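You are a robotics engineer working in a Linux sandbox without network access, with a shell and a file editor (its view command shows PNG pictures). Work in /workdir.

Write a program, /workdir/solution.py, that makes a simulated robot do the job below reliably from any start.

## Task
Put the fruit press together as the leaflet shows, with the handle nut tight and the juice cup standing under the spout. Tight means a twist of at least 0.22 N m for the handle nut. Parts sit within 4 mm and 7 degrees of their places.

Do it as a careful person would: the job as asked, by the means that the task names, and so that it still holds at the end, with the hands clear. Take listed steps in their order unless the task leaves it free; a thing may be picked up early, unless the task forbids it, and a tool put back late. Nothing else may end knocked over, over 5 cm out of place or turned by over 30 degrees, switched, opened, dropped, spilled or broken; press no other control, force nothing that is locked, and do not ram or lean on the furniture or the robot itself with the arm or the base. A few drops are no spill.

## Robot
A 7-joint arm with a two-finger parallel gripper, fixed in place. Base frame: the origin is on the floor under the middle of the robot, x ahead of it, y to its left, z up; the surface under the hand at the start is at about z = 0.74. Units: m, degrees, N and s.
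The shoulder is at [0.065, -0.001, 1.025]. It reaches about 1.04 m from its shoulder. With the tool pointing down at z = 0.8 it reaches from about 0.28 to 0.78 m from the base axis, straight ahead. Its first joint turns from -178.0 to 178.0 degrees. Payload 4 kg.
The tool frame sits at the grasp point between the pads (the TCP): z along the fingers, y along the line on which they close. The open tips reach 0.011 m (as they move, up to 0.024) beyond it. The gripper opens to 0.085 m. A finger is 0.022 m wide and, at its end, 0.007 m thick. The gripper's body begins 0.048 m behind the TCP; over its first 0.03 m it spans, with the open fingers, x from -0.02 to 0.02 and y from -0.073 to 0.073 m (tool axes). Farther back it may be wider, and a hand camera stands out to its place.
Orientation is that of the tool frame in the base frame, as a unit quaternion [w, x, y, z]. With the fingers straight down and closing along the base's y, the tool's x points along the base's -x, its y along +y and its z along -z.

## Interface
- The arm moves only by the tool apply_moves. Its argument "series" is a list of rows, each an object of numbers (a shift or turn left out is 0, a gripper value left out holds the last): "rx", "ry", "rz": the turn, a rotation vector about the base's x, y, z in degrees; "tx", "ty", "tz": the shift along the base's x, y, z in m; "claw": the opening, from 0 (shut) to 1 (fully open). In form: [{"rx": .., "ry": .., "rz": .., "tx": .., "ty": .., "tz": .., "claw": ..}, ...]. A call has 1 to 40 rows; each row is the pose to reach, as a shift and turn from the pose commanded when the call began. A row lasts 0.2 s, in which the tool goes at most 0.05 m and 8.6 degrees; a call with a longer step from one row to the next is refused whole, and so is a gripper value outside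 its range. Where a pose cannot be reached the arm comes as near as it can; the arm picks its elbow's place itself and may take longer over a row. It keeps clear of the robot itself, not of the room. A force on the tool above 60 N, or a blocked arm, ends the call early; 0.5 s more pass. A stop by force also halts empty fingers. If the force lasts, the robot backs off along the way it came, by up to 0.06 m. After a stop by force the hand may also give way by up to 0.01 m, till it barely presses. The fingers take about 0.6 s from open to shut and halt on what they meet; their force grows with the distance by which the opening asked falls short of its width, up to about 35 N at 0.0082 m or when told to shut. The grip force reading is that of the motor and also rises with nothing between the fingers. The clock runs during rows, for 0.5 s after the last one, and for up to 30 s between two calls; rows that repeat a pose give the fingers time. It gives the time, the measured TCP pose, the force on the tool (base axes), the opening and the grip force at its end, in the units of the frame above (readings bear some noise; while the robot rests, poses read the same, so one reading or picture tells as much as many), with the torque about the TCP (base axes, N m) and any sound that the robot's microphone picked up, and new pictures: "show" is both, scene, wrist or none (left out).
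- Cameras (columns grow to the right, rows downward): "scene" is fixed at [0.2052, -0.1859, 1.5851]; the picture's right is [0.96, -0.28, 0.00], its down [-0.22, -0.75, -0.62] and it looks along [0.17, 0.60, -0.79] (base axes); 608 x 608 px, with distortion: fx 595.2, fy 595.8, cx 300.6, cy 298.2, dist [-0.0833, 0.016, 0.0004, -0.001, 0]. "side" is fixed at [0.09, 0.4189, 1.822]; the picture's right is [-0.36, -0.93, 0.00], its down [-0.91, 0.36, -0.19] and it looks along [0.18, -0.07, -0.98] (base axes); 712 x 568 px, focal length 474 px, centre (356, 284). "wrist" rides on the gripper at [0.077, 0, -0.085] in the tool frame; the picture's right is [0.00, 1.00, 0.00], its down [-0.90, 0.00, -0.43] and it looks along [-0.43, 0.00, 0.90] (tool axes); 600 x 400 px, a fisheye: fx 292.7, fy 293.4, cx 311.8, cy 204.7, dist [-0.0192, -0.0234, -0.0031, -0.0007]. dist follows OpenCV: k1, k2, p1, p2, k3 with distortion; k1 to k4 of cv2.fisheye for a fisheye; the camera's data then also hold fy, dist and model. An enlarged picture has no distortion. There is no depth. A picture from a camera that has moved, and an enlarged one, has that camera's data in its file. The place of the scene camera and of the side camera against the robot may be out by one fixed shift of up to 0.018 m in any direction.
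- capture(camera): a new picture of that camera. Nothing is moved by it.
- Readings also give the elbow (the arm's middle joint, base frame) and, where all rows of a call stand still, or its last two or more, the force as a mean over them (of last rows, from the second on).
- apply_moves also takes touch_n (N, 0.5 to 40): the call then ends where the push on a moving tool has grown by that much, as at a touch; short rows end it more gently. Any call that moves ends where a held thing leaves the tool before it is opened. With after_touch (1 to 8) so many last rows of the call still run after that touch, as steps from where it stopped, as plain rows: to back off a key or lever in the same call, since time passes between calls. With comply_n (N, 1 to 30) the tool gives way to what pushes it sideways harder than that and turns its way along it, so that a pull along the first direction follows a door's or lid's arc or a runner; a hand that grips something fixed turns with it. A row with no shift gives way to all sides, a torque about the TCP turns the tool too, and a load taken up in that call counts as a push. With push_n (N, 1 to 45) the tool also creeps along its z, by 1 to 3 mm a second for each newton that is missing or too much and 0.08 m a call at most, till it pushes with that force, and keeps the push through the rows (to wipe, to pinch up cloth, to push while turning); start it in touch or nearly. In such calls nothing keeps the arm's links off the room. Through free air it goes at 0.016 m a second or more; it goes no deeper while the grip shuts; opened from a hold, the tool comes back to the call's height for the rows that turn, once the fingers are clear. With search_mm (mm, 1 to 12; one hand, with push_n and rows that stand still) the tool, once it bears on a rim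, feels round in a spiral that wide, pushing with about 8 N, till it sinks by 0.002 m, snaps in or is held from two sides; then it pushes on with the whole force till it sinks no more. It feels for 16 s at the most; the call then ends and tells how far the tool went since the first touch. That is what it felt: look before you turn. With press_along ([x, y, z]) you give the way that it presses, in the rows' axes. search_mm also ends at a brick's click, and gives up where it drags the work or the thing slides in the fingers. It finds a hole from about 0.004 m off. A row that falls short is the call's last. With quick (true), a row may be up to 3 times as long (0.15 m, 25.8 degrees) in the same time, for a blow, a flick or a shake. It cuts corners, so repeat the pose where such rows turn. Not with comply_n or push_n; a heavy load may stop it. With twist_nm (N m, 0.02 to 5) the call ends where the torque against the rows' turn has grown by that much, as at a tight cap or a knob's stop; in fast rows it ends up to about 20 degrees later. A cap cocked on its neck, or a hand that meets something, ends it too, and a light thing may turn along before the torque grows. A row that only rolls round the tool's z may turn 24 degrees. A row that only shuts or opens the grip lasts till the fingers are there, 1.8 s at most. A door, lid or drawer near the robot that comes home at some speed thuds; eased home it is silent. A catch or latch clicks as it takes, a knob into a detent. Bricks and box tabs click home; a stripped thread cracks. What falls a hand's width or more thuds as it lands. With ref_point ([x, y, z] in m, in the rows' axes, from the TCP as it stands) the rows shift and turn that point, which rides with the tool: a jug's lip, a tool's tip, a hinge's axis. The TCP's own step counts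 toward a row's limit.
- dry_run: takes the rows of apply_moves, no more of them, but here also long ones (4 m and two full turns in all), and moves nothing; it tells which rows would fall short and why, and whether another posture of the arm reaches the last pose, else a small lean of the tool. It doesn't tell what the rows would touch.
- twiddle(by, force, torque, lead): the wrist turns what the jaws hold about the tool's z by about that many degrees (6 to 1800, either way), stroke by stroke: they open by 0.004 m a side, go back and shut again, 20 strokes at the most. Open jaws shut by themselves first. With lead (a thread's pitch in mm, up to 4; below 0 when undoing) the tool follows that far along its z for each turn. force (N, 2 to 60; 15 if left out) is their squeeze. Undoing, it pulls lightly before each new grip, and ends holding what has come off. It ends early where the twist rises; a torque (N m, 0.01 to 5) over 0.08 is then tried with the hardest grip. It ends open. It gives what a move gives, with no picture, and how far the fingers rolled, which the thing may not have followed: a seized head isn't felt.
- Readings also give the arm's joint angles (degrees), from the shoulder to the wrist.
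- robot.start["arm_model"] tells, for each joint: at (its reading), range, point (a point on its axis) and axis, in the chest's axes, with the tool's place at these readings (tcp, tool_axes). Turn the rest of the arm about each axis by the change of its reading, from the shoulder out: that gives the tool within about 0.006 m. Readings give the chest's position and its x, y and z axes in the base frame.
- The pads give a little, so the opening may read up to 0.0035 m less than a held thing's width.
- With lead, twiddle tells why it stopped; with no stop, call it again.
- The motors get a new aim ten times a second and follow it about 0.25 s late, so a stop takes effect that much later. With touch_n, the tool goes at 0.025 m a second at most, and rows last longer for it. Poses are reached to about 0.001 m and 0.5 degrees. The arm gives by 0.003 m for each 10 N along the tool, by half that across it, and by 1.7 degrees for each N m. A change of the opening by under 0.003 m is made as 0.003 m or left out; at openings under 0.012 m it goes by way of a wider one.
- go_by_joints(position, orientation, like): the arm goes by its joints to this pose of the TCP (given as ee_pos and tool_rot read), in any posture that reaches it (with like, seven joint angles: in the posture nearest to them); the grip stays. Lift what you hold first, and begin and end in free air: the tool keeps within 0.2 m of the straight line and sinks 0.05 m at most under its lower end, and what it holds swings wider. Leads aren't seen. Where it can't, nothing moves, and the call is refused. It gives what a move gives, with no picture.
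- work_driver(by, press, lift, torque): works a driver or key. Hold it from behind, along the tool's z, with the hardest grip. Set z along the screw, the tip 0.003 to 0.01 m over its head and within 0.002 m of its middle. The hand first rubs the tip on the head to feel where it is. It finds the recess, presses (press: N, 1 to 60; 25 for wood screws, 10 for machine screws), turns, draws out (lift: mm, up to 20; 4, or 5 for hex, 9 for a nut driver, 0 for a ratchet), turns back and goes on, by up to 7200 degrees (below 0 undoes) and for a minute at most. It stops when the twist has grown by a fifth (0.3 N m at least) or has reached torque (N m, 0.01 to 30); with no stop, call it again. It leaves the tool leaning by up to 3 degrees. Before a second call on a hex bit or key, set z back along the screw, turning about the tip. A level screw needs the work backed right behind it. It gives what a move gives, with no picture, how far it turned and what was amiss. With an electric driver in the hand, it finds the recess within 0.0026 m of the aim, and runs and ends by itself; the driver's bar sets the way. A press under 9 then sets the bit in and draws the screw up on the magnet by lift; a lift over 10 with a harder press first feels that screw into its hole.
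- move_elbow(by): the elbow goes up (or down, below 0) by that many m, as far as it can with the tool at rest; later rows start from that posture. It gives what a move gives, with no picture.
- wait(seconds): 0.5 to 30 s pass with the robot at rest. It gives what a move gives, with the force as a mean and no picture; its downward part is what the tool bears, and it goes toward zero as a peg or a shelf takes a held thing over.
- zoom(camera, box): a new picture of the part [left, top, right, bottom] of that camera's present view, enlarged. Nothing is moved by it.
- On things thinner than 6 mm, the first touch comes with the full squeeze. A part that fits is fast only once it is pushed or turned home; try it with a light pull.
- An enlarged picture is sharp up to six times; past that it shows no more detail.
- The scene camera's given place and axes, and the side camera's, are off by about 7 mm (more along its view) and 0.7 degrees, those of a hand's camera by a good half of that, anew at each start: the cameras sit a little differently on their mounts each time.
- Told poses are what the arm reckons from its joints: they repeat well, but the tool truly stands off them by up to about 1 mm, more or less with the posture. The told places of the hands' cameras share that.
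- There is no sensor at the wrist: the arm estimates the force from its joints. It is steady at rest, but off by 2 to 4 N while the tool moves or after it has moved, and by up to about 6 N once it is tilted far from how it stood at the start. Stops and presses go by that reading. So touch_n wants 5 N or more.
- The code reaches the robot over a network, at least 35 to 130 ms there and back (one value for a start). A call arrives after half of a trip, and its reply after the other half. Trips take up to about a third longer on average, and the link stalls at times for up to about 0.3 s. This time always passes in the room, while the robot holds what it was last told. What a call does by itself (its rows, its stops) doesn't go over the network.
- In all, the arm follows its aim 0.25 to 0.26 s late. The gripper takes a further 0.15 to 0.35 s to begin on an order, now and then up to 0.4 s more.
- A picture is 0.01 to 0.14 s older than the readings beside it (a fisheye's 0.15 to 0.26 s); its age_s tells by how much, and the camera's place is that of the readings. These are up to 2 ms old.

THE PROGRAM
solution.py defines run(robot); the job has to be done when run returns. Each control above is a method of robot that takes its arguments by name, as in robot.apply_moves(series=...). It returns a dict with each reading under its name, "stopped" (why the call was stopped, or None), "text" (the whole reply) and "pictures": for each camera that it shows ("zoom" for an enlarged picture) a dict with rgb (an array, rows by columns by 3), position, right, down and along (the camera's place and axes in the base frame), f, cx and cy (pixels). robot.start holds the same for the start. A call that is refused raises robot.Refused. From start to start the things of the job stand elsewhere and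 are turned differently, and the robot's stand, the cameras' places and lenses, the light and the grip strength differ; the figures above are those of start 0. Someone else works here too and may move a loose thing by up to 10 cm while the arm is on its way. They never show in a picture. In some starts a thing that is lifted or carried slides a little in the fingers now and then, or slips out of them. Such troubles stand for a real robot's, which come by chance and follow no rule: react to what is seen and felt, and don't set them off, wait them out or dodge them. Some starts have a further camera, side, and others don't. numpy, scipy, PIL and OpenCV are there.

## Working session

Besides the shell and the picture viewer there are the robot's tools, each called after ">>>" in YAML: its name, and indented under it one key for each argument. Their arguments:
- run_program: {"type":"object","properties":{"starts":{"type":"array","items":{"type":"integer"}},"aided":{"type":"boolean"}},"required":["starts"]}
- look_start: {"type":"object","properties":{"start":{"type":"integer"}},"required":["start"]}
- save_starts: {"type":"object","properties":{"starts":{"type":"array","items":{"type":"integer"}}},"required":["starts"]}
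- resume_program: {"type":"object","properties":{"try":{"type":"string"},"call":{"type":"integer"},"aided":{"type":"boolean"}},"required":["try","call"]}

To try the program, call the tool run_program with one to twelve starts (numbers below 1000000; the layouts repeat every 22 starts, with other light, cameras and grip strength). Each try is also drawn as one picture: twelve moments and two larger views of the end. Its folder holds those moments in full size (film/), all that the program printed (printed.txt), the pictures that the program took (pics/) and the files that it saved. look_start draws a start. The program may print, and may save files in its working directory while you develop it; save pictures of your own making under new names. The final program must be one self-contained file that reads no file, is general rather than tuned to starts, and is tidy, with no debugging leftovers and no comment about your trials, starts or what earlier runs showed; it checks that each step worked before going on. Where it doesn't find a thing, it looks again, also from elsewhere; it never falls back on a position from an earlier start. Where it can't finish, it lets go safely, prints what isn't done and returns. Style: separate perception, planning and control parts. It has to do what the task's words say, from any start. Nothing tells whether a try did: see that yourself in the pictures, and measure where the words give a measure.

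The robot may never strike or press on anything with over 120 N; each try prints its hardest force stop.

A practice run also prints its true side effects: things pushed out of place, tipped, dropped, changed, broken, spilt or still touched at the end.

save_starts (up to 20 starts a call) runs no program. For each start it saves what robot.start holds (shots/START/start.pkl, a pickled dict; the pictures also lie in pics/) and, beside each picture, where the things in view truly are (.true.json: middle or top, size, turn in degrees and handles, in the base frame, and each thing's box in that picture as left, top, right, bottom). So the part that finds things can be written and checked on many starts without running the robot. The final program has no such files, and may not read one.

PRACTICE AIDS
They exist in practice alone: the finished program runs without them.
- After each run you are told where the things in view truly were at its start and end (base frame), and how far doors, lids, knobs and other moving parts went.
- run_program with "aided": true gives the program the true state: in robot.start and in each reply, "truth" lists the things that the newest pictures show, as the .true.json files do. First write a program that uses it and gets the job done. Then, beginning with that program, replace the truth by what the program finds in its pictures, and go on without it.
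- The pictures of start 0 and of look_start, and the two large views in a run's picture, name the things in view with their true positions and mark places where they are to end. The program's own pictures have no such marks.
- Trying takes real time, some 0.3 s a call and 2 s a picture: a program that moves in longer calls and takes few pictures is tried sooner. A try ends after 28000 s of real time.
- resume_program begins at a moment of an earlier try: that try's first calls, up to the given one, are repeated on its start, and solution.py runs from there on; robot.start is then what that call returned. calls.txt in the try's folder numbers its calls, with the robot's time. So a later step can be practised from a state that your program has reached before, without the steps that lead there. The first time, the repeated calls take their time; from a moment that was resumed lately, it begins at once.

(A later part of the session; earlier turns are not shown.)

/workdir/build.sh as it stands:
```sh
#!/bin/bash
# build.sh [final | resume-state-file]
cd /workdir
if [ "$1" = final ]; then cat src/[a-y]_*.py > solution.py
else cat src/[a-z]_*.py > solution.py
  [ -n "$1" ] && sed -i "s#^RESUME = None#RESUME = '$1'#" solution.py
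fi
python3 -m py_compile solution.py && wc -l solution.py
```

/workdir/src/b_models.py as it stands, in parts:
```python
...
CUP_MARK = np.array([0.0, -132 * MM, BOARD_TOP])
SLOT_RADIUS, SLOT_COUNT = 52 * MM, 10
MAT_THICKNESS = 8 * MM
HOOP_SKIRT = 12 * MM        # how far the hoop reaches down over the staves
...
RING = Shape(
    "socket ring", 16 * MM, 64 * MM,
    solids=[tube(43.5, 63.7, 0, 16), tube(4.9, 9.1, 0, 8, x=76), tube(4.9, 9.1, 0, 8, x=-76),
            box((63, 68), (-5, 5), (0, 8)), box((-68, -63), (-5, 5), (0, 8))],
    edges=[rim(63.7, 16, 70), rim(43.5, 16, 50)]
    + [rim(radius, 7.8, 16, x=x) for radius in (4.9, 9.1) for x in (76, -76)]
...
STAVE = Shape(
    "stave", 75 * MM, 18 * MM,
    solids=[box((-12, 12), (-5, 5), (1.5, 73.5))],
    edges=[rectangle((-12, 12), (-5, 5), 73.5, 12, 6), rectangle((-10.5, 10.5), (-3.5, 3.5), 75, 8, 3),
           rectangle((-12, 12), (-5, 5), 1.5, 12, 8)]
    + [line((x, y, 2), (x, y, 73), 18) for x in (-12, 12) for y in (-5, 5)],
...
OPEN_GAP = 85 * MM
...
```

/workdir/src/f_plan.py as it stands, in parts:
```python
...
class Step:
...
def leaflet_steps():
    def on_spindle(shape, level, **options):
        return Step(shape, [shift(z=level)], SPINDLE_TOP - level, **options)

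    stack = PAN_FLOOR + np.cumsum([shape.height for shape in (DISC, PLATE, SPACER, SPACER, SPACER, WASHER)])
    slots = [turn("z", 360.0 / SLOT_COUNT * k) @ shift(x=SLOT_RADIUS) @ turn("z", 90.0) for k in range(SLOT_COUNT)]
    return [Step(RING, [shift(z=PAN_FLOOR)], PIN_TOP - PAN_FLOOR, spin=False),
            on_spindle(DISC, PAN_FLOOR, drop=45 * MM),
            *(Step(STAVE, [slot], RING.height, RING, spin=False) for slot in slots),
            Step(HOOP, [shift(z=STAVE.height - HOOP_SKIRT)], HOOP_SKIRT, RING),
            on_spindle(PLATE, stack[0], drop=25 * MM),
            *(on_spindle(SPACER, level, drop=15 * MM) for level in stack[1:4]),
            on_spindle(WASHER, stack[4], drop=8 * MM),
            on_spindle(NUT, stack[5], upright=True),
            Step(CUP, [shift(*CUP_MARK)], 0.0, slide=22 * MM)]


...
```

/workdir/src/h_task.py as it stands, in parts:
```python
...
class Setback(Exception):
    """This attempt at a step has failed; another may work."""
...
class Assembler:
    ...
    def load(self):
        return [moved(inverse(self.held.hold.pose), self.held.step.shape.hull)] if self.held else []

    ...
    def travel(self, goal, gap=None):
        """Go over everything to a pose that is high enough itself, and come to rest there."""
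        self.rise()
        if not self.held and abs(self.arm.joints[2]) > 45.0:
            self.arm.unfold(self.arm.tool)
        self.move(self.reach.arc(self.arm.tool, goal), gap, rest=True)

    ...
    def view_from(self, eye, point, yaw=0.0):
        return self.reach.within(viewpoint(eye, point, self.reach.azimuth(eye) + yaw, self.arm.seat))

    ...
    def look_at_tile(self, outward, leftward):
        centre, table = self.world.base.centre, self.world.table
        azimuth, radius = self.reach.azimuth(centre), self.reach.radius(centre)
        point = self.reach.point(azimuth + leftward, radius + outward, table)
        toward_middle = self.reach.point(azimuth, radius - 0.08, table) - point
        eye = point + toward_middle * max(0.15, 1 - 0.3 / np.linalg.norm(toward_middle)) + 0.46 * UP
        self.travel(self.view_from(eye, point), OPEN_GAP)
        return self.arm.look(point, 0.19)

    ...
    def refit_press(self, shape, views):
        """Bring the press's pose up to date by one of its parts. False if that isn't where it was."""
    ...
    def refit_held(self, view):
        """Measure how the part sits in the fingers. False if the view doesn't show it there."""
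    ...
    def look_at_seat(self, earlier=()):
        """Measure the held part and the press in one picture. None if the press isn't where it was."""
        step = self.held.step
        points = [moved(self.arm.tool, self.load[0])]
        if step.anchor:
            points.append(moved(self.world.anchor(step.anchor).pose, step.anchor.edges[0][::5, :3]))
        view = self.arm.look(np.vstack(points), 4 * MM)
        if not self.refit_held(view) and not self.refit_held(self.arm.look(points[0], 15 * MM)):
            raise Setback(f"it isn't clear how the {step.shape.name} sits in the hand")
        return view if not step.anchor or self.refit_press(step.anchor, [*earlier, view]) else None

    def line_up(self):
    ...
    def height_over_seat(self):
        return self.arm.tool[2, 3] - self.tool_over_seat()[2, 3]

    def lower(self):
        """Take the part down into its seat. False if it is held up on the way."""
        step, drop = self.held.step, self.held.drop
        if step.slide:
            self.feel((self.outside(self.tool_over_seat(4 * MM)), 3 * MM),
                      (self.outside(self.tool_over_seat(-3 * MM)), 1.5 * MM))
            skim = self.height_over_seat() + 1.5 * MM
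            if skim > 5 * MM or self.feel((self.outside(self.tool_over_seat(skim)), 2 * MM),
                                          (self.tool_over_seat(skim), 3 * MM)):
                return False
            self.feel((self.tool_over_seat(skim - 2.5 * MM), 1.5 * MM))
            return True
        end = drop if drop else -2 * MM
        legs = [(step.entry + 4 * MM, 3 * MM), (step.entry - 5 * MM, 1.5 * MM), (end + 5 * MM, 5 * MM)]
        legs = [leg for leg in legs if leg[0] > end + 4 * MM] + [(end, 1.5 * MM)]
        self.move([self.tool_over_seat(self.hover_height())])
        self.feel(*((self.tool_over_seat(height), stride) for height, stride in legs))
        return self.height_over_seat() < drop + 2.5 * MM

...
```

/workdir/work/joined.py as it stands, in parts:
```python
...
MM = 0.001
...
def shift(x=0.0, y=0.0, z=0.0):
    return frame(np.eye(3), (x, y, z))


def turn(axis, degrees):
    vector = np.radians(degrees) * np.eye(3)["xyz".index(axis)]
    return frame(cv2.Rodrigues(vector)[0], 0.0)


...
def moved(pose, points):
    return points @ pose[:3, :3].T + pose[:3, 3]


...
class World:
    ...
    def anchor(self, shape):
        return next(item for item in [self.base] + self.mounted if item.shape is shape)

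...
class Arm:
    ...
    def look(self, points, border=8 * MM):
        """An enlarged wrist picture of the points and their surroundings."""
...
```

```bash
cd /workdir; cat runs/008_start3/log.txt | cut -c1-260; head -c 2500 runs/008_start3/calls.txt; wc -l runs/008_start3/calls.txt
```

```text
[0|c2]   ! go_by_joints {} contact_force: [2.2, 2.1, -0.9] | moment: [-0.2, 0.21, 0.05] | finger_gap: 0.0853 | gripper_force: 0.2 | joint angles: [51.8, 8.7, -4.6, 103.3, 1.2, 40.1, -0.9]
[28|c10] mount [1.9 4.2 3.5] base [433.6 495.7 740.7] y-44.9 t0.0
[83|c24] survey plate92 disc91 ring90 stave89 hoop86 stave84 washer83 stave81 block81 cup81 block80 stave80 stave79 block77 stave77 stave76 stave76 stave76 nut71 stave67 lacking [] 11
[83|c24] STEP 0 socket ring
[91|c26]   v001 refit ring [192.1 808.8 749.5] y107.2 t0.4 s0.83/0.83 n383 d[0.0, 0.2, 1.1] r[-0.1, -0.1, -0.0]
[95|c28]   v002 refit ring [192.0 809.0 749.4] y107.2 t0.3 s0.69/0.58 n309 d[-0.1, 0.2, -0.1] r[-0.2, -0.2, 0.0]
[95|c28]   plan L27 k(27, 2, -52.9, 300) d0 c2.0 q [88, 63, 10, 53, 11, 43, -45]
[100|c30]   gripped gap 19.5 force 31.0 F[0.4, 2.4, 0.7]
[107|c33]   v003 refit_held ring [408.7 406.0 960.6] y130.3 t0.2 s0.88/0.88 n269 d[3.8, 0.1, 2.1] r[-2.2, 0.1, 4.0]
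[107|c33]   v003 refit_press base [433.1 496.3 740.5] y-45.0 t0.0 s0.70/0.70 n267 d[-0.5, 0.6, -0.2] r[-0.0, 0.0, -0.0]
[111|c35]   v004 refit_held ring [433.4 496.7 843.0] y134.9 t0.1 s0.76/0.76 n270 d[-0.0, 0.2, -0.1] r[0.0, 0.0, 0.1]
[111|c35]   v004 refit_press base [433.5 496.1 740.6] y-45.1 t0.1 s0.69/0.86 n121 d[0.5, 0.0, -0.2] r[-0.1, 0.0, -0.1]
[111|c35]   place L27 k(27, 2, -52.9, 300) d0 c0.5 q [28, 43, -21, 87, -5, 30, 42]
[117|c37]   lowered True h 0.3 F[0.5, 1.4, 1.9]
[123|c41]   v005 confirm ring [433.9 495.5 812.6] y134.8 t0.3 s0.85/0.85 n341 d[0.3, -0.7, 0.0] r[-0.2, -0.1, -0.1]
[123|c41] STEP 1 drain disc
[129|c43]   v006 refit disc [128.6 511.3 744.3] y0.0 t0.4 s0.81/0.81 n160 d[-1.1, 1.1, -0.5] r[-0.2, 0.1, 0.0]
[134|c45]   v007 refit disc [129.5 510.9 746.9] y-0.0 t0.8 s0.68/0.78 n140 d[0.8, -0.4, 2.5] r[0.5, -0.6, -0.0]
[134|c45]   plan L27 k(27, 11, 0.0, 0.0) d0 c1.5 q [47, 42, -31, 114, -6, 11, 58]
[139|c47]   gripped gap 27.9 force 31.3 F[0.4, -1.1, 0.0]
[146|c50]   v008 refit_held disc [364.9 428.0 961.2] y-75.2 t0.1 s0.81/0.81 n124 d[1.0, 0.0, -1.1] r[0.3, -0.0, 0.2]
[146|c50]   v008 refit_press base [433.8 495.8 740.6] y-44.9 t0.2 s0.86/0.86 n214 d[0.2, -0.1, -0.1] r[-0.1, -0.0, 0.2]
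[149|c52]   v009 refit_held disc [433.1 495.9 947.3] y-74.7 t0.3 s0.91/0.91 n123 d[0.1, 0.1, -0.2] r[-0.2, -0.0, -0.1]
[149|c52]   v009 refit_press base [433.7 495.5 740.7] y-44.9 t0.2 s0.64/0.89 n140 d[-0.0, -0.1, -0.1] r[-0.2, 0.0, 0.0]
[149|c52]   place L27 k(27, 11, 0.0, 0.0) d0 c1.5 q [55, 28, 0, 88, 7, 38, -14]
[158|c54]   lowered True h -0.2 F[-0.2, 1.8, 3.7]
[164|c58]   v010 confirm disc [434.0 495.7 809.1] y-74.9 t0.7 s0.88/0.88 n127 d[0.1, -0.0, -3.5] r[0.4, -0.7, 0.0]
[164|c58] STEP 2 stave
[169|c60]   v011 refit stave [479.7 295.1 751.4] y134.6 t0.4 s0.88/0.88 n136 d[0.5, 0.7, 3.8] r[-0.3, -0.1, -1.0]
[172|c62]   v012 refit stave [479.5 295.2 752.6] y134.8 t0.5 s0.82/0.73 n76 d[-0.1, 0.5, 1.2] r[-0.5, 0.1, 0.2]
[172|c62]   plan L27 k(27, 54, 0.0, 180) d0 c1.5 q [72, 43, 32, 91, 7, 53, -97]
[177|c64]   gripped gap 9.9 force 31.5 F[-2.2, 0.9, 0.9]
[185|c67]   v013 refit_held stave [329.3 463.7 954.9] y-134.9 t0.2 s0.79/0.79 n60 d[-1.0, 0.1, 2.6] r[0.4, 0.0, -0.1]
[185|c67]   v013 refit_press ring [434.4 495.4 812.9] y134.8 t0.0 s0.87/0.87 n340 d[0.7, -0.1, 0.2] r[-0.0, -0.0, -0.3]
[189|c69]   v014 refit_held stave [397.8 532.0 838.6] y-134.8 t0.2 s0.86/0.86 n60 d[0.0, 0.0, -0.0] r[0.0, 0.1, -0.1]
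[189|c69]   v014 refit_press ring [434.6 495.5 812.9] y134.8 t0.1 s0.72/0.63 n180 d[0.2, 0.2, 0.2] r[-0.1, -0.0, 0.0]
[189|c69]   place L27 k(27, 54, 0.0, 180) d0 c0.1 q [66, 33, 8, 92, 6, 29, -20]
[191|c71]   ! apply_moves {'touch_n': 8.0} contact_force: [0.1, 2.0, 1.2] | moment: [-0.32, 0.01, -0.04] | finger_gap: 0.0099 | gripper_force: 31.0 | joint angles: [67.2, 35.1, 8.8, 92.9, 6.1, 26.9, -21.3] | stopped in row 15: the force on the tool changed by 
[194|c71]   lowered False h 3.4 F[0.1, 2.0, 1.2]
[199|c74]   v015 refit_held stave [327.5 464.9 957.4] y-135.2 t0.3 s0.75/0.75 n60 d[-0.0, -0.0, 0.1] r[0.0, -0.1, 0.0]
[199|c74]   v015 refit_press ring [434.1 495.0 813.0] y135.2 t0.0 s0.87/0.87 n349 d[-0.5, -0.5, 0.3] r[-0.0, -0.0, 0.3]
[203|c76]   v016 refit_held stave [397.7 532.5 838.6] y-134.7 t0.3 s0.88/0.88 n60 d[0.1, 0.0, -0.1] r[-0.0, -0.0, 0.1]
[203|c76]   v016 refit_press ring [434.1 495.0 813.2] y135.2 t0.0 s0.84/0.83 n177 d[0.0, 0.1, 0.4] r[-0.0, -0.0, 0.0]
[203|c76]   place L27 k(27, 54, 0.0, 180) d0 c0.1 q [65, 33, 7, 92, 7, 29, -21]
[204|c78]   ! apply_moves {'touch_n': 8.0} contact_force: [-0.8, 2.1, 0.4] | moment: [-0.29, -0.05, -0.03] | finger_gap: 0.0099 | gripper_force: 30.9 | joint angles: [66.2, 34.7, 7.5, 93.9, 7.3, 25.4, -22.1] | stopped in row 14: the force on the tool changed b
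[208|c78]   lowered False h 3.2 F[-0.8, 2.1, 0.4]
[213|c81]   v017 refit_held stave [328.7 464.9 958.2] y-134.9 t0.2 s0.76/0.76 n59 d[-0.0, 0.0, 0.1] r[-0.1, -0.0, -0.1]
[213|c81]   v017 refit_press ring [434.1 494.8 813.2] y135.2 t0.0 s0.87/0.87 n350 d[-0.1, -0.1, 0.5] r[-0.0, -0.0, 0.0]
[217|c83]   v018 refit_held stave [397.3 531.1 838.6] y-134.6 t0.3 s0.84/0.84 n59 d[0.1, 0.0, -0.1] r[-0.0, 0.0, -0.0]
[217|c83]   v018 refit_press ring [434.0 494.8 813.3] y135.2 t0.1 s0.84/0.82 n182 d[-0.1, 0.1, 0.6] r[-0.0, 0.0, 0.0]
[217|c83]   place L27 k(27, 54, 0.0, 180) d0 c0.1 q [64, 33, 5, 92, 8, 29, -22]
[218|c85]   ! apply_moves {'touch_n': 8.0} contact_force: [0.5, 2.0, 1.5] | moment: [-0.41, 0.2, 0.06] | finger_gap: 0.0099 | gripper_force: 30.8 | joint angles: [65.8, 34.8, 6.7, 93.5, 8.8, 26.1, -23.4] | stopped in row 15: the force on the tool changed by as
[222|c85]   lowered False h 3.1 F[0.5, 2.0, 1.5]
[222|c85]   X place the stave doesn't go in
[227|c88]   v019 refit_held stave [327.7 462.9 957.7] y-134.9 t0.3 s0.77/0.77 n62 d[-0.1, 0.0, 0.2] r[0.3, 0.1, 0.1]
[227|c88]   v019 refit_press ring [433.9 494.5 813.1] y135.1 t0.0 s0.88/0.88 n347 d[-0.0, -0.3, 0.4] r[-0.0, -0.0, -0.1]
[231|c90]   v020 refit_held stave [396.8 531.9 838.8] y-134.4 t0.4 s0.86/0.86 n62 d[0.1, 0.0, -0.1] r[-0.0, 0.0, -0.0]
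[231|c90]   v020 refit_press ring [433.9 494.7 813.0] y135.2 t0.0 s0.77/0.70 n176 d[0.0, 0.3, 0.2] r[-0.0, -0.0, 0.1]
[231|c90]   place L27 k(27, 54, 0.0, 180) d0 c0.1 q [64, 33, 4, 92, 9, 29, -22]
[232|c92]   ! apply_moves {'touch_n': 8.0} contact_force: [0.1, 1.7, -0.4] | moment: [-0.16, -0.12, -0.11] | finger_gap: 0.0099 | gripper_force: 30.5 | joint angles: [64.6, 34.9, 5.2, 93.2, 9.6, 26.5, -23.8] | stopped in row 15: the force on the tool changed b
[236|c92]   lowered False h 3.3 F[0.1, 1.7, -0.4]
[241|c95]   v021 refit_held stave [328.4 464.5 957.5] y-134.9 t0.9 s0.78/0.78 n61 d[-0.1, -0.0, 0.1] r[-0.1, 0.7, -0.1]
[241|c95]   v021 refit_press ring [433.7 494.8 813.5] y135.1 t0.0 s0.87/0.87 n348 d[-0.3, 0.1, 0.7] r[-0.0, -0.0, -0.1]
[245|c97]   v022 refit_held stave [397.0 531.8 838.4] y-134.9 t0.2 s0.87/0.87 n61 d[0.2, 0.0, -0.2] r[-0.0, 0.0, 0.1]
[245|c97]   v022 refit_press ring [433.7 494.9 813.2] y135.2 t0.0 s0.83/0.83 n177 d[0.0, 0.2, 0.5] r[-0.0, -0.0, 0.0]
[245|c97]   place L27 k(27, 54, 0.0, 180) d0 c0.1 q [64, 33, 3, 91, 10, 31, -24]
[250|c99]   lowered False h 3.3 F[-0.6, 1.0, 6.5]
[255|c102]   v023 refit_held stave [330.6 466.3 957.6] y-134.9 t0.8 s0.77/0.77 n60 d[-0.2, -0.0, 0.2] r[-0.1, 0.8, 0.0]
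[255|c102]   v023 refit_press ring [433.5 494.9 812.9] y135.1 t0.0 s0.88/0.88 n350 d[-0.2, 0.0, 0.1] r[-0.0, 0.0, -0.1]
[259|c104]   v024 refit_held stave [396.9 531.4 838.7] y-134.5 t0.2 s0.86/0.86 n60 d[0.1, 0.0, -0.1] r[0.0, 0.0, -0.1]
[259|c104]   v024 refit_press ring [433.5 495.0 813.1] y135.1 t0.1 s0.84/0.82 n182 d[0.0, 0.1, 0.4] r[-0.1, -0.0, -0.0]
[259|c104]   place L27 k(27, 54, 0.0, 180) d0 c0.1 q [63, 34, 3, 90, 9, 32, -22]
[260|c106]   ! apply_moves {'touch_n': 8.0} contact_force: [-0.1, 0.8, 1.2] | moment: [-0.17, 0.22, -0.02] | finger_gap: 0.0099 | gripper_force: 30.6 | joint angles: [63.7, 35.3, 4.0, 91.6, 9.8, 29.0, -23.7] | stopped in row 15: the force on the tool changed b
[264|c106]   lowered False h 3.1 F[-0.1, 0.8, 1.2]
[264|c106]   X place the stave doesn't go in
[269|c109]   v025 refit_held stave [330.4 467.5 958.3] y-135.0 t0.4 s0.75/0.75 n60 d[-0.1, -0.0, 0.1] r[-0.1, 0.0, 0.0]
[269|c109]   v025 refit_press ring [433.3 494.9 813.2] y135.1 t0.0 s0.89/0.89 n351 d[-0.2, -0.0, 0.5] r[-0.0, -0.0, 0.0]
[273|c111]   v026 refit_held stave [397.8 531.9 838.1] y-134.6 t0.4 s0.86/0.86 n60 d[0.1, 0.0, -0.1] r[0.0, -0.0, 0.0]
[273|c111]   v026 refit_press ring [433.4 495.0 813.8] y135.2 t0.1 s0.62/0.35 n175 d[-0.0, 0.2, 1.1] r[-0.0, -0.1, 0.1]
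[278|c114]   v027 refit_held stave [331.3 466.3 958.1] y-135.1 t0.4 s0.77/0.77 n60 d[-0.1, -0.0, 0.1] r[-0.0, 0.0, 0.0]
[278|c114]   v027 refit_press ring [432.8 494.5 815.5] y135.1 t0.1 s0.86/0.86 n349 d[-0.5, -0.3, 2.8] r[-0.1, -0.0, -0.0]
[282|c116]   v028 refit_held stave [397.9 530.6 840.9] y-135.1 t0.1 s0.83/0.83 n60 d[0.1, 0.0, -0.1] r[0.0, 0.0, 0.0]
[282|c116]   v028 refit_press ring [435.5 496.2 813.7] y136.4 t0.0 s0.23/0.19 n185 d[2.6, 1.8, 1.3] r[0.0, -0.0, 1.1]
[287|c119]   v029 refit_held stave [336.5 467.2 957.6] y-135.0 t0.2 s0.78/0.78 n60 d[-0.0, -0.0, 0.1] r[-0.0, -0.0, 0.0]
[287|c119]   v029 refit_press ring [433.3 495.4 813.0] y136.7 t0.1 s0.23/0.23 n332 d[0.2, 1.0, 0.9] r[0.0, -0.0, 1.2]
[287|c119]   > find_moved_press
[289|c121]   ! apply_moves {} contact_force: [-1.5, -0.1, -1.5] | mean force: [-1.55, 0.2, -0.94] | moment: [0.08, -0.17, -0.12] | finger_gap: 0.0849 | gripper_force: 0.1 | joint angles: [51.3, 22.6, -2.0, 70.1, 0.5, 72.7, 0.0] | heard: thud
[294|c124]   v030 refit_held stave [349.3 463.3 956.6] y-135.7 t6.2 s0.30/0.30 n133 d[-0.5, 0.5, 0.9] r[-2.4, -5.7, -0.2]
[294|c124]   v030 refit_held stave [348.9 464.8 950.8] y-142.6 t5.0 s0.43/0.43 n133 d[-3.3, 3.6, 5.8] r[-2.5, -4.9, 7.6]
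[294|c125]   v031 refit_held stave [346.2 472.5 955.1] y-135.4 t4.5 s0.34/0.34 n133 d[-0.4, -0.9, 2.3] r[2.9, -2.9, 2.2]
[294|c125]   v031 refit_held stave [350.6 461.2 950.4] y-139.1 t5.7 s0.41/0.41 n133 d[-3.7, 5.3, 6.1] r[-2.2, -5.6, 3.7]
[294|c125]   X line_up it isn't clear how the stave sits in the hand
[298|c128]   v032 refit_held stave [346.7 468.2 956.3] y-139.6 t4.6 s0.28/0.28 n133 d[-0.5, 1.6, 0.7] r[-0.2, -4.2, 5.0]
[298|c128]   v032 refit_held stave [351.3 458.2 958.8] y-139.3 t9.5 s0.38/0.38 n90 d[2.4, 4.7, 0.3] r[-5.1, -8.8, 1.8]
[298|c129]   v033 refit_held stave [346.0 472.2 955.0] y-133.6 t4.2 s0.34/0.34 n115 d[-0.1, -0.7, 2.2] r[3.4, -3.0, 0.0]
[298|c129]   v033 refit_held stave [355.4 461.4 961.6] y-136.2 t6.6 s0.39/0.39 n115 d[4.5, 4.6, -2.7] r[-4.0, -5.3, -0.9]
[298|c129]   X line_up it isn't clear how the stave sits in the hand
[302|c132]   v034 refit_held stave [350.7 460.2 957.0] y-137.2 t8.0 s0.33/0.33 n119 d[0.6, 0.2, 0.6] r[-5.2, -6.1, -0.2]
[302|c132]   v034 refit_held stave [352.7 458.4 962.7] y-136.7 t9.2 s0.36/0.36 n90 d[5.5, 4.5, -3.1] r[-3.9, -8.2, -0.1]
[302|c133]   v035 refit_held stave [345.9 472.3 955.0] y-135.2 t4.5 s0.31/0.31 n133 d[0.5, -1.2, 2.3] r[3.0, -2.6, 2.0]
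[302|c133]   v035 refit_held stave [353.4 460.6 961.2] y-139.3 t7.5 s0.41/0.41 n110 d[4.7, 3.5, -2.1] r[-5.1, -6.3, 2.2]
[302|c133]   X line_up it isn't clear how the stave sits in the hand
[306|c136]   v036 refit_held stave [347.9 464.5 953.4] y-131.5 t5.4 s0.34/0.34 n133 d[-1.3, 0.0, 4.4] r[0.3, -5.0, -3.7]
[306|c136]   v036 refit_held stave [350.2 456.9 962.7] y-137.2 t9.9 s0.36/0.36 n88 d[3.7, 4.6, -2.6] r[-4.1, -9.0, 0.3]
[306|c137]   v037 refit_held stave [345.8 472.0 955.9] y-135.4 t4.2 s0.34/0.34 n133 d[0.6, -0.8, 2.4] r[2.6, -2.7, 1.9]
[306|c137]   v037 refit_held stave [353.7 459.5 964.1] y-136.7 t8.2 s0.36/0.36 n87 d[6.1, 4.9, -3.5] r[-4.1, -7.1, -0.2]
[306|c137]   X line_up it isn't clear how the stave sits in the hand
[306|c137]   X carry_out the stave couldn't be put in its place
[306|c137] END 2
1 0.1 s zoom
2 9.2 s go_by_joints
3 10.3 s wait
4 10.4 s zoom
5 15.9 s apply_moves
6 16.0 s zoom
7 21.6 s apply_moves
8 21.8 s zoom
9 27.6 s apply_moves
10 27.8 s zoom
11 32.8 s apply_moves
12 33.0 s zoom
13 41.7 s apply_moves
14 41.8 s zoom
15 49.6 s apply_moves
16 49.7 s zoom
17 57.7 s apply_moves
18 57.8 s zoom
19 69.4 s apply_moves
20 69.5 s zoom
21 76.8 s apply_moves
22 77.0 s zoom
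23 82.8 s apply_moves
24 82.9 s zoom
25 91.2 s apply_moves
26 91.3 s zoom
27 94.9 s apply_moves
28 95.0 s zoom
29 98.0 s apply_moves
30 99.5 s apply_moves
31 102.6 s apply_moves
32 107.2 s apply_moves
33 107.3 s zoom
34 111.4 s apply_moves
35 111.5 s zoom
36 113.2 s apply_moves
37 117.0 s apply_moves
38 118.4 s apply_moves
39 121.0 s apply_moves
40 122.9 s apply_moves
41 123.0 s zoom
42 128.9 s apply_moves
43 129.1 s zoom
44 134.4 s apply_moves
45 134.5 s zoom
46 137.2 s apply_moves
47 138.6 s apply_moves
48 141.7 s apply_moves
49 145.7 s apply_moves
50 145.8 s zoom
51 148.7 s apply_moves
52 148.8 s zoom
53 150.4 s apply_moves
54 158.5 s apply_moves
55 159.9 s apply_moves
56 162.5 s apply_moves
57 164.4 s apply_moves
58 164.6 s zoom
59 169.4 s apply_moves
60 169.5 s zoom
61 172.3 s apply_moves
62 172.4 s zoom
63 175.8 s apply_moves
64 177.4 s apply_moves
65 180.6 s apply_moves
66 185.2 s apply_moves
67 185.3 s zoom
68 189.2 s apply_moves
69 189.3 s zoom
70 190.7 s apply_moves
71 194.4 s apply_moves
72 197.1 s apply_moves
73 199.1 s apply_moves
74 199.2 s zoom
75 203.1 s apply_moves
76 203.2 s zoom
77 204.5 s apply_moves
78 208.2 s apply_moves
79 210.8 s apply_moves
80 212.9 s apply_moves
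81 213.0 s zoom
82 216.8 s apply_moves
83 217.0 s zoom
84 218.4 s apply_moves
85 222.2 s apply_moves
86 224.8 s apply_moves
87 226.8 s apply_moves
88 227.0 s zoom
89 230.8 s apply_moves
90 230.9 s zoom
91 232.3 s apply_moves
92 236.4 s apply_moves
93 239.0 s apply_moves
94 241.1 s apply_moves
95 241.2 s zoom
96 245.0 s apply_moves
97 245.2 s zoom
98 246.5 s apply_moves
99 250.2 s apply_moves
100 252.8 s apply_moves
101 254.8 s apply_moves
102 255.0 s zoom
103 258.8 s apply_moves
104 259.0 s zoom
105 260.4 s apply_moves
106 264.1 s apply_moves
107 266.7 s apply_moves
108 268.7 s apply_moves
109 268.8 s zoom
110 272.7 s apply_moves
111 272.8 s zoom
112 275.8 s apply_moves
113 277.8 s apply_moves
114 277.9 s zoom
115 281.8 s apply_moves
116 281.9 s zoom
117 285.0 s apply_moves
118 287.0 s apply_moves
119 287.1 s zoom
120 288.8 s apply_moves
121 290.6 s apply_moves
122 290.7 s zoom
123 293.9 s 137 runs/008_start3/calls.txt
```

View /workdir/runs/008_start3/film.png

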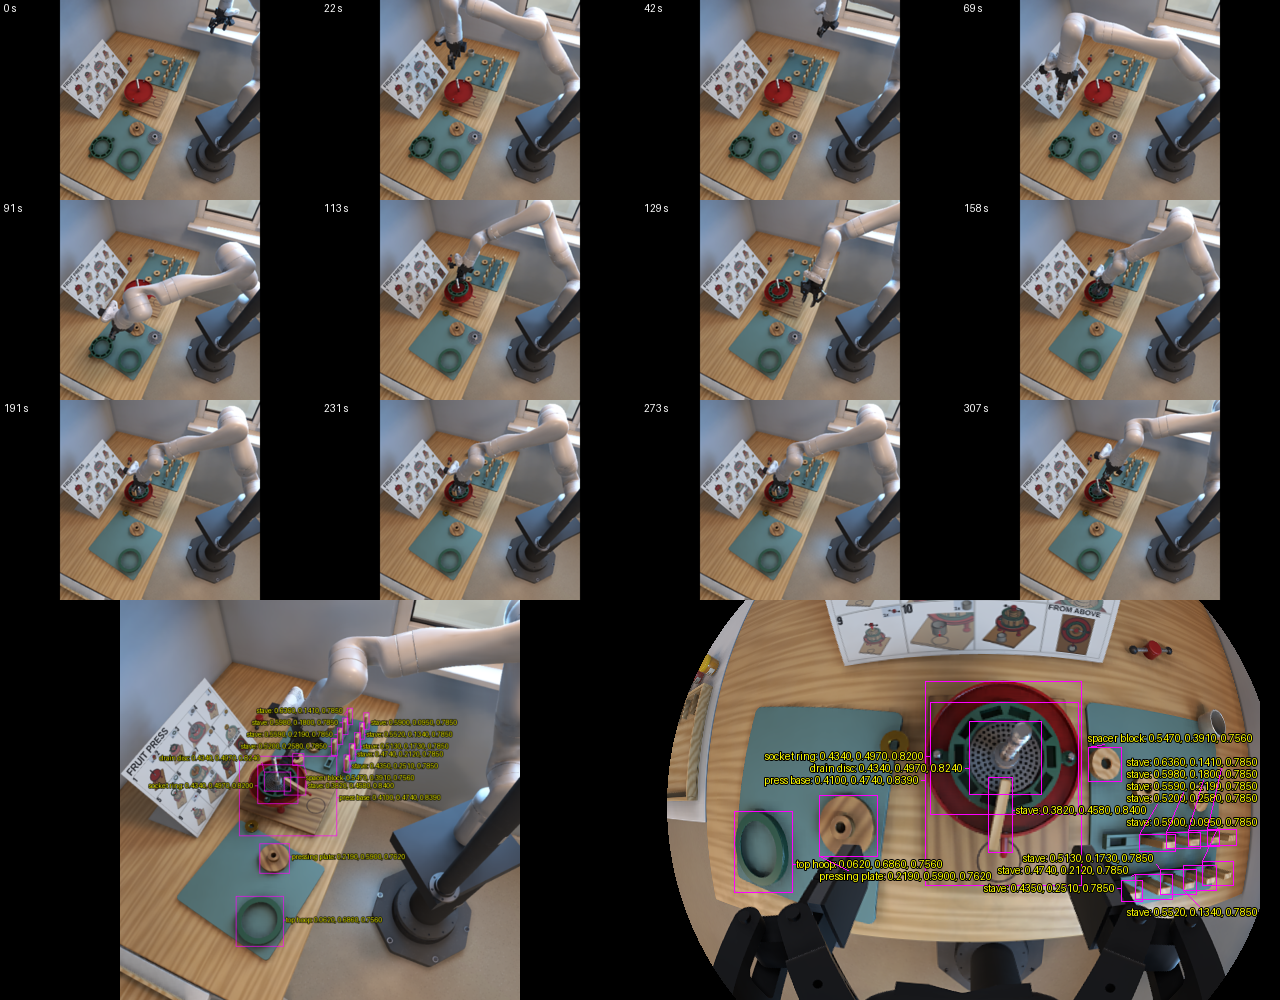

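```bash
cd /workdir; python3 - <<'EOF'
import re
def sub(path, old, new, count=1):
    s = open(path).read()
    assert old in s, (path, old)
    open(path, 'w').write(s.replace(old, new, count))
sub('src/b_models.py', "SLOT_RADIUS, SLOT_COUNT = 52 * MM, 10", "SLOT_RADIUS, SLOT_FLOOR, SLOT_COUNT = 52 * MM, 3 * MM, 10")
sub('src/f_plan.py', 'slots = [turn("z", 360.0 / SLOT_COUNT * k) @ shift(x=SLOT_RADIUS) @ turn("z", 90.0) for k in range(SLOT_COUNT)]',
    'first_slot = shift(x=SLOT_RADIUS, z=SLOT_FLOOR) @ turn("z", 90.0)\n    slots = [turn("z", 360.0 / SLOT_COUNT * k) @ first_slot for k in range(SLOT_COUNT)]')
sub('src/f_plan.py', "Step(STAVE, [slot], RING.height, RING", "Step(STAVE, [slot], RING.height - SLOT_FLOOR, RING")
sub('src/f_plan.py', "shift(z=STAVE.height - HOOP_SKIRT)", "shift(z=SLOT_FLOOR + STAVE.height - HOOP_SKIRT)")
sub('src/h_task.py', "self.travel(self.view_from(eye, point), OPEN_GAP)", "self.travel(self.view_from(eye, point), None if self.held else OPEN_GAP)")
sub('src/h_task.py', '''        step = self.held.step
        points = [moved(self.arm.tool, self.load[0])]
        if step.anchor:
            points.append(moved(self.world.anchor(step.anchor).pose, step.anchor.edges[0][::5, :3]))
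        view = self.arm.look(np.vstack(points), 4 * MM)
        if not self.refit_held(view) and not self.refit_held(self.arm.look(points[0], 15 * MM)):
            raise Setback(f"it isn't clear how the {step.shape.name} sits in the hand")
        return view if not step.anchor or self.refit_press(step.anchor, [*earlier, view]) else None
''', '''        step = self.held.step
        view = self.arm.look(moved(self.arm.tool, self.load[0]), 6 * MM)
        if not self.refit_held(view):
            raise Setback(f"it isn't clear how the {step.shape.name} sits in the hand")
        if not step.anchor:
            return view
        view = self.arm.look(moved(self.world.anchor(step.anchor).pose, step.anchor.edges[0][::5, :3]), 4 * MM)
        return view if self.refit_press(step.anchor, [*earlier, view]) else None
''')
sub('src/h_task.py', "return self.height_over_seat() < drop + 2.5 * MM", "return self.height_over_seat() < drop + 3.5 * MM")
EOF
./build.sh
```

```text
1746 solution.py
```

>>> run_program:
  starts: [3,0,7]

```text
start 3: the program ran to its end; ended at 364 s after 183 calls; force stops 0; side effects: press stave6 is still touched; picture: runs/009_start3/film.png
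truly, at the start (base frame, m): press base middle [0.41, 0.474, 0.839], turned -45.0 degrees; socket ring middle [0.192, 0.811, 0.756], turned 107.0 degrees; top hoop middle [0.062, 0.686, 0.756], turned 126.0 degrees; stave middle [0.435, 0.251, 0.785], turned -45.0 degrees; stave middle [0.474, 0.212, 0.785], turned -45.0 degrees; stave middle [0.513, 0.173, 0.785], turned -45.0 degrees; stave middle [0.552, 0.134, 0.785], turned -45.0 degrees; stave middle [0.59, 0.095, 0.785], turned -45.0 degrees; stave middle [0.481, 0.297, 0.785], turned -45.0 degrees; stave middle [0.52, 0.258, 0.785], turned -45.0 degrees; stave middle [0.559, 0.219, 0.785], turned -45.0 degrees; stave middle [0.598, 0.18, 0.785], turned -45.0 degrees; stave middle [0.636, 0.141, 0.785], turned -45.0 degrees; drain disc middle [0.13, 0.512, 0.76], turned 123.0 degrees; pressing plate middle [0.219, 0.59, 0.762], turned -87.0 degrees; spacer block middle [0.547, 0.391, 0.756], turned -32.0 degrees
truly, at the end (base frame, m): press base middle [0.41, 0.474, 0.839], turned -45.0 degrees; socket ring middle [0.434, 0.497, 0.82], turned 135.0 degrees; top hoop middle [0.062, 0.686, 0.756], turned 126.0 degrees; stave middle [0.382, 0.505, 0.853], turned 81.0 degrees; stave middle [0.387, 0.473, 0.853], turned -64.0 degrees; stave middle [0.513, 0.173, 0.785], turned -45.0 degrees; stave middle [0.552, 0.134, 0.785], turned -45.0 degrees; stave middle [0.59, 0.095, 0.785], turned -45.0 degrees; stave middle [0.397, 0.533, 0.853], turned 45.0 degrees; stave middle [0.38, 0.465, 1.052], turned -118.0 degrees; stave middle [0.559, 0.219, 0.785], turned -45.0 degrees; stave middle [0.598, 0.18, 0.785], turned -45.0 degrees; stave middle [0.636, 0.141, 0.785], turned -45.0 degrees; drain disc middle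 [0.434, 0.498, 0.824], turned 122.0 degrees; pressing plate middle [0.219, 0.59, 0.762], turned -87.0 degrees; spacer block middle [0.547, 0.391, 0.756], turned -32.0 degrees
Trying again: the stave couldn't be lined up.
Trying again: the stave couldn't be lined up.
Not finished: 1.5034110725702994 is not a number from -1.5 to 1.5.

start 0: the program ran to its end; ended at 265 s after 150 calls; force stops 0; side effects: press stave5 is still touched; picture: runs/009_start0/film.png
truly, at the start (base frame, m): press base middle [0.318, 0.452, 0.839], turned 139.0 degrees; socket ring middle [0.148, 0.788, 0.756], turned -50.0 degrees; top hoop middle [0.005, 0.677, 0.756], turned 0.0 degrees; stave middle [0.364, 0.251, 0.785], turned -45.0 degrees; stave middle [0.403, 0.212, 0.785], turned -45.0 degrees; stave middle [0.442, 0.173, 0.785], turned -45.0 degrees; stave middle [0.481, 0.134, 0.785], turned -45.0 degrees; stave middle [0.52, 0.095, 0.785], turned -45.0 degrees; stave middle [0.41, 0.297, 0.785], turned -45.0 degrees; stave middle [0.449, 0.258, 0.785], turned -45.0 degrees; stave middle [0.488, 0.219, 0.785], turned -45.0 degrees; stave middle [0.527, 0.18, 0.785], turned -45.0 degrees; stave middle [0.566, 0.141, 0.785], turned -45.0 degrees; drain disc middle [0.1, 0.538, 0.76], turned -32.0 degrees; pressing plate middle [0.204, 0.603, 0.762], turned 133.0 degrees; spacer block middle [0.376, 0.169, 0.755], turned -40.0 degrees
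truly, at the end (base frame, m): press base middle [0.318, 0.452, 0.839], turned 139.0 degrees; socket ring middle [0.297, 0.426, 0.82], turned -41.0 degrees; top hoop middle [0.005, 0.677, 0.756], turned 0.0 degrees; stave middle [0.364, 0.251, 0.785], turned -45.0 degrees; stave middle [0.403, 0.212, 0.785], turned -45.0 degrees; stave middle [0.442, 0.173, 0.785], turned -45.0 degrees; stave middle [0.481, 0.134, 0.785], turned -45.0 degrees; stave middle [0.52, 0.095, 0.785], turned -45.0 degrees; stave middle [0.301, 0.441, 1.01], turned -117.0 degrees; stave middle [0.449, 0.258, 0.785], turned -45.0 degrees; stave middle [0.488, 0.219, 0.785], turned -45.0 degrees; stave middle [0.527, 0.18, 0.785], turned -45.0 degrees; stave middle [0.566, 0.141, 0.785], turned -45.0 degrees; drain disc middle [0.297, 0.426, 0.824], turned -25.0 degrees; pressing plate middle [0.204, 0.603, 0.762], turned 133.0 degrees; spacer block middle [0.376, 0.169, 0.755], turned -40.0 degrees
Trying again: the socket ring isn't where it was seen.
Trying again: the stave couldn't be lined up.
Trying again: the stave couldn't be lined up.
Not finished: row 1 steps farther than a row can; nothing moved.

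start 7: the program crashed; ended at 349 s after 173 calls; force stops 0; side effects: press stave0 is still touched; picture: runs/009_start7/film.png
truly, at the start (base frame, m): press base middle [0.376, 0.525, 0.839], turned -44.0 degrees; socket ring middle [0.221, 0.858, 0.756], turned -138.0 degrees; top hoop middle [0.078, 0.721, 0.756], turned 135.0 degrees; stave middle [0.435, 0.322, 0.785], turned -45.0 degrees; stave middle [0.474, 0.283, 0.785], turned -45.0 degrees; stave middle [0.513, 0.244, 0.785], turned -45.0 degrees; stave middle [0.552, 0.205, 0.785], turned -45.0 degrees; stave middle [0.59, 0.166, 0.785], turned -45.0 degrees; stave middle [0.481, 0.368, 0.785], turned -45.0 degrees; stave middle [0.52, 0.329, 0.785], turned -45.0 degrees; stave middle [0.559, 0.29, 0.785], turned -45.0 degrees; stave middle [0.598, 0.251, 0.785], turned -45.0 degrees; stave middle [0.636, 0.212, 0.785], turned -45.0 degrees; drain disc middle [0.161, 0.584, 0.76], turned 121.0 degrees; pressing plate middle [0.269, 0.672, 0.762], turned 135.0 degrees; spacer block middle [0.512, 0.172, 0.754], turned 47.0 degrees
truly, at the end (base frame, m): press base middle [0.376, 0.525, 0.839], turned -44.0 degrees; socket ring middle [0.399, 0.549, 0.82], turned 136.0 degrees; top hoop middle [0.078, 0.721, 0.756], turned 135.0 degrees; stave middle [0.408, 0.557, 0.996], turned 115.0 degrees; stave middle [0.474, 0.283, 0.785], turned -45.0 degrees; stave middle [0.513, 0.244, 0.785], turned -45.0 degrees; stave middle [0.552, 0.205, 0.785], turned -45.0 degrees; stave middle [0.59, 0.166, 0.785], turned -45.0 degrees; stave middle [0.436, 0.513, 0.852], turned 45.0 degrees; stave middle [0.52, 0.329, 0.785], turned -45.0 degrees; stave middle [0.559, 0.29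, 0.785], turned -45.0 degrees; stave middle [0.598, 0.251, 0.785], turned -45.0 degrees; stave middle [0.636, 0.212, 0.785], turned -45.0 degrees; drain disc middle [0.4, 0.55, 0.824], turned 109.0 degrees; pressing plate middle [0.269, 0.672, 0.762], turned 135.0 degrees; spacer block middle [0.512, 0.172, 0.754], turned 47.0 degrees
The stave was held up 5 mm above its seat.
The stave was held up 5 mm above its seat.
The stave was held up 5 mm above its seat.
Trying again: the stave doesn't go in.
The stave was held up 5 mm above its seat.
The stave was held up 17 mm above its seat.
The stave was held up 5 mm above its seat.
Trying again: the stave doesn't go in.
Trying again: the stave couldn't be lined up.
Traceback (most recent call last):
  File "solution.py", line 1744, in run
    try: _run(_Robot(robot))
         ~~~~^^^^^^^^^^^^^^^
  File "solution.py", line 1642, in run
    assembler.assemble()
    ~~~~~~~~~~~~~~~~~~^^
  File "solution.py", line 1635, in assemble
    self.carry_out(step)
    ~~~~~~~~~~~~~~^^^^^^
  File "solution.py", line 1705, in g
    try: r = f(self, *a, **k)
             ~^^^^^^^^^^^^^^^
  File "solution.py", line 1625, in carry_out
    if self.place():
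       ~~~~~~~~~~^^
  File "solution.py", line 1705, in g
    try: r = f(self, *a, **k)
             ~^^^^^^^^^^^^^^^
  File "solution.py", line 1586, in place
    self.line_up()
    ~~~~~~~~~~~~^^
  File "solution.py", line 1705, in g
    try: r = f(self, *a, **k)
             ~^^^^^^^^^^^^^^^
  File "solution.py", line 1530, in line_up
    if view is None or np.linalg.norm(rotation_between(self.arm.tool, self.tool_over_seat())) > 20.0:
                                      ~~~~~~~~~~~~~~~~^^^^^^^^^^^^^^^^^^^^^^^^^^^^^^^^^^^^^^
  File "solution.py", line 79, in rotation_between
    return Rotation.from_matrix(b[:3, :3] @ a[:3, :3].T).as_rotvec(degrees=True)
           ~~~~~~~~~~~~~~~~~~~~^^^^^^^^^^^^^^^^^^^^^^^^^
  File "scipy/spatial/transform/_rotation.pyx", line 1143, in scipy.spatial.transform._rotation.Rotation.from_matrix
ValueError: Non-positive determinant (left-handed or null coordinate frame) in rotation matrix 0: [[1.71756212e-04 9.85630376e-05 6.70493482e-03]
 [6.85879642e-04 4.55741552e-04 9.85163699e-03]
 [1.51654427e-02 7.21980412e-03 9.95849481e-01]].
```

```bash
cd /workdir; grep -n -A22 "STEP 3" runs/009_start3/log.txt | cut -c1-200 | head -50; echo; head -24 runs/009_start0/log.txt | cut -c1-220
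```

```text
40:[203|c81] STEP 3 stave
41-[208|c83]   v022 refit stave [434.3 249.2 750.7] y135.1 t0.2 s0.88/0.88 n116 d[1.0, 0.8, 4.0] r[0.4, -0.7, -0.2]
42-[211|c85]   v023 refit stave [434.4 249.2 749.6] y135.4 t0.2 s0.84/0.89 n113 d[0.2, 0.1, -1.1] r[-0.2, 0.0, 0.4]
43-[211|c85]   plan L20 k(20, 60, 0.0, 180) d0 c1.6 q [42, 33, -10, 104, 32, 51, -117]
44-[216|c87]   gripped gap 9.9 force 30.2 F[-1.4, 0.5, 1.0]
45-[225|c90]   v024 refit_held stave [372.3 429.3 959.8] y-99.1 t0.8 s0.89/0.89 n72 d[-0.2, 0.2, -0.0] r[-0.5, 0.2, -0.0]
46-[225|c91]   v025 refit_press ring [434.2 495.1 812.7] y134.9 t0.1 s0.83/0.83 n327 d[-0.4, 0.1, -0.0] r[-0.1, 0.0, 0.0]
47-[228|c93]   v026 refit_held stave [382.5 503.6 837.6] y-99.2 t0.1 s0.87/0.87 n72 d[0.0, 0.0, -0.1] r[0.0, -0.0, -0.0]
48-[228|c94]   v027 refit_press ring [434.2 495.1 812.7] y134.9 t0.1 s0.64/0.27 n163 d[0.0, 0.2, -0.0] r[-0.1, -0.0, -0.0]
49-[234|c97]   v028 refit_held stave [371.4 429.2 960.4] y-99.2 t0.5 s0.89/0.89 n72 d[-0.0, 0.0, 0.0] r[0.1, -0.0, 0.0]
50-[234|c98]   v029 refit_press ring [434.2 495.1 812.9] y134.9 t0.1 s0.84/0.84 n330 d[-0.0, 0.1, 0.3] r[-0.1, 0.0, -0.0]
51-[238|c100]   v030 refit_held stave [383.0 504.0 837.6] y-99.1 t0.2 s0.87/0.87 n72 d[-0.0, 0.0, -0.0] r[0.0, 0.0, -0.0]
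52-[238|c101]   v031 refit_press ring [434.2 495.1 812.9] y134.9 t0.1 s0.66/0.33 n164 d[0.0, 0.2, 0.2] r[-0.1, -0.0, 0.0]
53-[243|c104]   v032 refit_held stave [371.9 429.2 960.0] y-99.1 t0.1 s0.89/0.89 n72 d[-0.0, -0.0, 0.0] r[0.0, -0.0, 0.0]
54-[243|c105]   v033 refit_press ring [433.9 495.2 812.8] y134.9 t0.1 s0.84/0.84 n323 d[-0.2, 0.2, 0.1] r[-0.1, 0.0, 0.0]
55-[247|c107]   v034 refit_held stave [382.9 503.7 837.8] y-99.1 t0.1 s0.88/0.88 n71 d[0.0, 0.0, -0.0] r[0.0, 0.0, 0.0]
56-[247|c108]   v035 refit_press ring [434.0 495.2 812.8] y134.9 t0.1 s0.68/0.40 n163 d[0.1, 0.2, 0.1] r[-0.1, -0.0, -0.0]
57-[247|c108]   place L20 k(20, 60, 0.0, 180) d0 c1.6 q [29, 39, -39, 87, 23, 44, 9]
58-[252|c110]   lowered True h 0.4 F[0.1, 0.2, 3.2]
59-[258|c114]   v036 confirm stave [382.5 503.7 816.6] y-99.1 t0.7 s0.97/0.97 n92 d[-0.5, -0.7, 0.8] r[0.7, -0.3, 0.1]
60-[258|c114] STEP 4 stave
61-[262|c116]   v037 refit stave [472.3 211.9 751.3] y135.5 t0.1 s0.80/0.80 n138 d[0.4, 1.9, 2.8] r[-0.5, -1.6, 0.4]
62-[265|c118]   v038 refit stave [474.5 210.2 749.2] y134.8 t1.0 s0.52/0.74 n115 d[1.6, -0.6, -2.1] r[-0.9, -0.4, -0.6]

[24|c9] mount [-1.8  1.3  3.1] base [296.0 425.3 740.0] y139.1 t0.0
[82|c23] survey disc89 washer89 plate85 hoop84 ring80 stave80 cup80 stave77 block77 stave76 stave75 stave75 block75 stave74 stave74 block73 stave72 stave71 nut71 stave67 lacking [] 11
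[82|c23] STEP 0 socket ring
[91|c25]   v001 refit ring [147.8 787.9 748.1] y129.4 t0.4 s0.81/0.81 n384 d[-0.6, 0.5, 0.4] r[0.1, -0.0, -0.0]
[94|c27]   v002 refit ring [147.7 787.9 748.5] y129.5 t0.4 s0.55/0.35 n311 d[-0.0, -0.0, 0.4] r[-0.1, 0.4, 0.1]
[100|c31]   v003 refit ring [147.7 787.9 748.2] y129.4 t0.4 s0.81/0.81 n384 d[-0.1, 0.2, 0.3] r[0.0, 0.0, 0.0]
[103|c33]   v004 refit ring [147.5 787.9 748.7] y129.4 t0.3 s0.57/0.40 n312 d[-0.1, -0.0, 0.5] r[-0.2, 0.3, 0.1]
[109|c37]   v005 refit ring [147.8 787.8 748.2] y129.4 t0.4 s0.82/0.82 n384 d[-0.1, 0.0, 0.3] r[0.0, -0.0, -0.0]
[112|c39]   v006 refit ring [147.6 787.8 748.6] y129.4 t0.3 s0.59/0.40 n312 d[-0.1, -0.0, 0.4] r[-0.2, 0.2, 0.1]
[118|c43]   v007 refit ring [147.7 787.6 748.1] y129.4 t0.4 s0.81/0.81 n384 d[-0.0, -0.2, 0.4] r[0.0, 0.1, 0.0]
[121|c45]   v008 refit ring [147.6 787.7 748.4] y129.4 t0.4 s0.55/0.36 n312 d[-0.0, 0.0, 0.3] r[0.0, 0.4, 0.0]
[126|c49]   v009 refit ring [147.8 787.5 748.4] y129.4 t0.4 s0.81/0.81 n384 d[0.0, -0.2, 0.6] r[0.0, -0.1, 0.0]
[130|c51]   v010 refit ring [147.7 787.5 748.8] y129.4 t0.3 s0.53/0.31 n309 d[-0.0, -0.0, 0.3] r[0.0, 0.3, 0.0]
[135|c55]   v011 refit ring [147.6 787.7 748.5] y129.4 t0.4 s0.81/0.81 n384 d[-0.3, -0.3, 1.0] r[-0.0, 0.0, 0.0]
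[139|c57]   v012 refit ring [147.4 787.9 748.6] y129.4 t0.2 s0.59/0.43 n312 d[-0.1, 0.1, 0.1] r[0.0, 0.2, 0.0]
[142|c59]   X approach the socket ring isn't where it was seen
[144|c61]   v013 refit ring [147.7 787.6 748.2] y129.4 t0.4 s0.81/0.81 n384 d[-0.1, -0.6, 0.1] r[0.0, 0.0, -0.0]
[147|c63]   v014 refit ring [147.5 787.8 748.6] y129.4 t0.5 s0.52/0.37 n312 d[-0.1, 0.1, 0.3] r[0.3, 0.4, 0.0]
[153|c67]   v015 refit ring [147.6 787.9 748.6] y129.4 t0.4 s0.81/0.81 n384 d[0.1, 0.0, 0.7] r[0.0, 0.0, 0.0]
[156|c69]   v016 refit ring [147.4 788.0 748.2] y129.4 t0.2 s0.70/0.64 n312 d[-0.2, 0.2, -0.3] r[-0.2, -0.1, 0.0]
[156|c69]   plan L27 k(27, 2, -52.9, 300) d0 c2.1 q [83, 58, 2, 64, 9, 32, -20]
[161|c71]   gripped gap 18.9 force 34.9 F[1.1, -1.7, 3.3]
[169|c74]   v017 refit_held ring [276.1 334.4 959.6] y134.0 t3.4 s0.39/0.39 n275 d[3.2, 0.2, 2.3] r[-0.3, 2.0, 5.6]
[169|c74]   v017 refit_held ring [276.1 334.4 960.5] y132.9 t0.4 s0.80/0.80 n285 d[4.2, -0.5, 1.8] r[-3.0, -0.2, 5.5]
```

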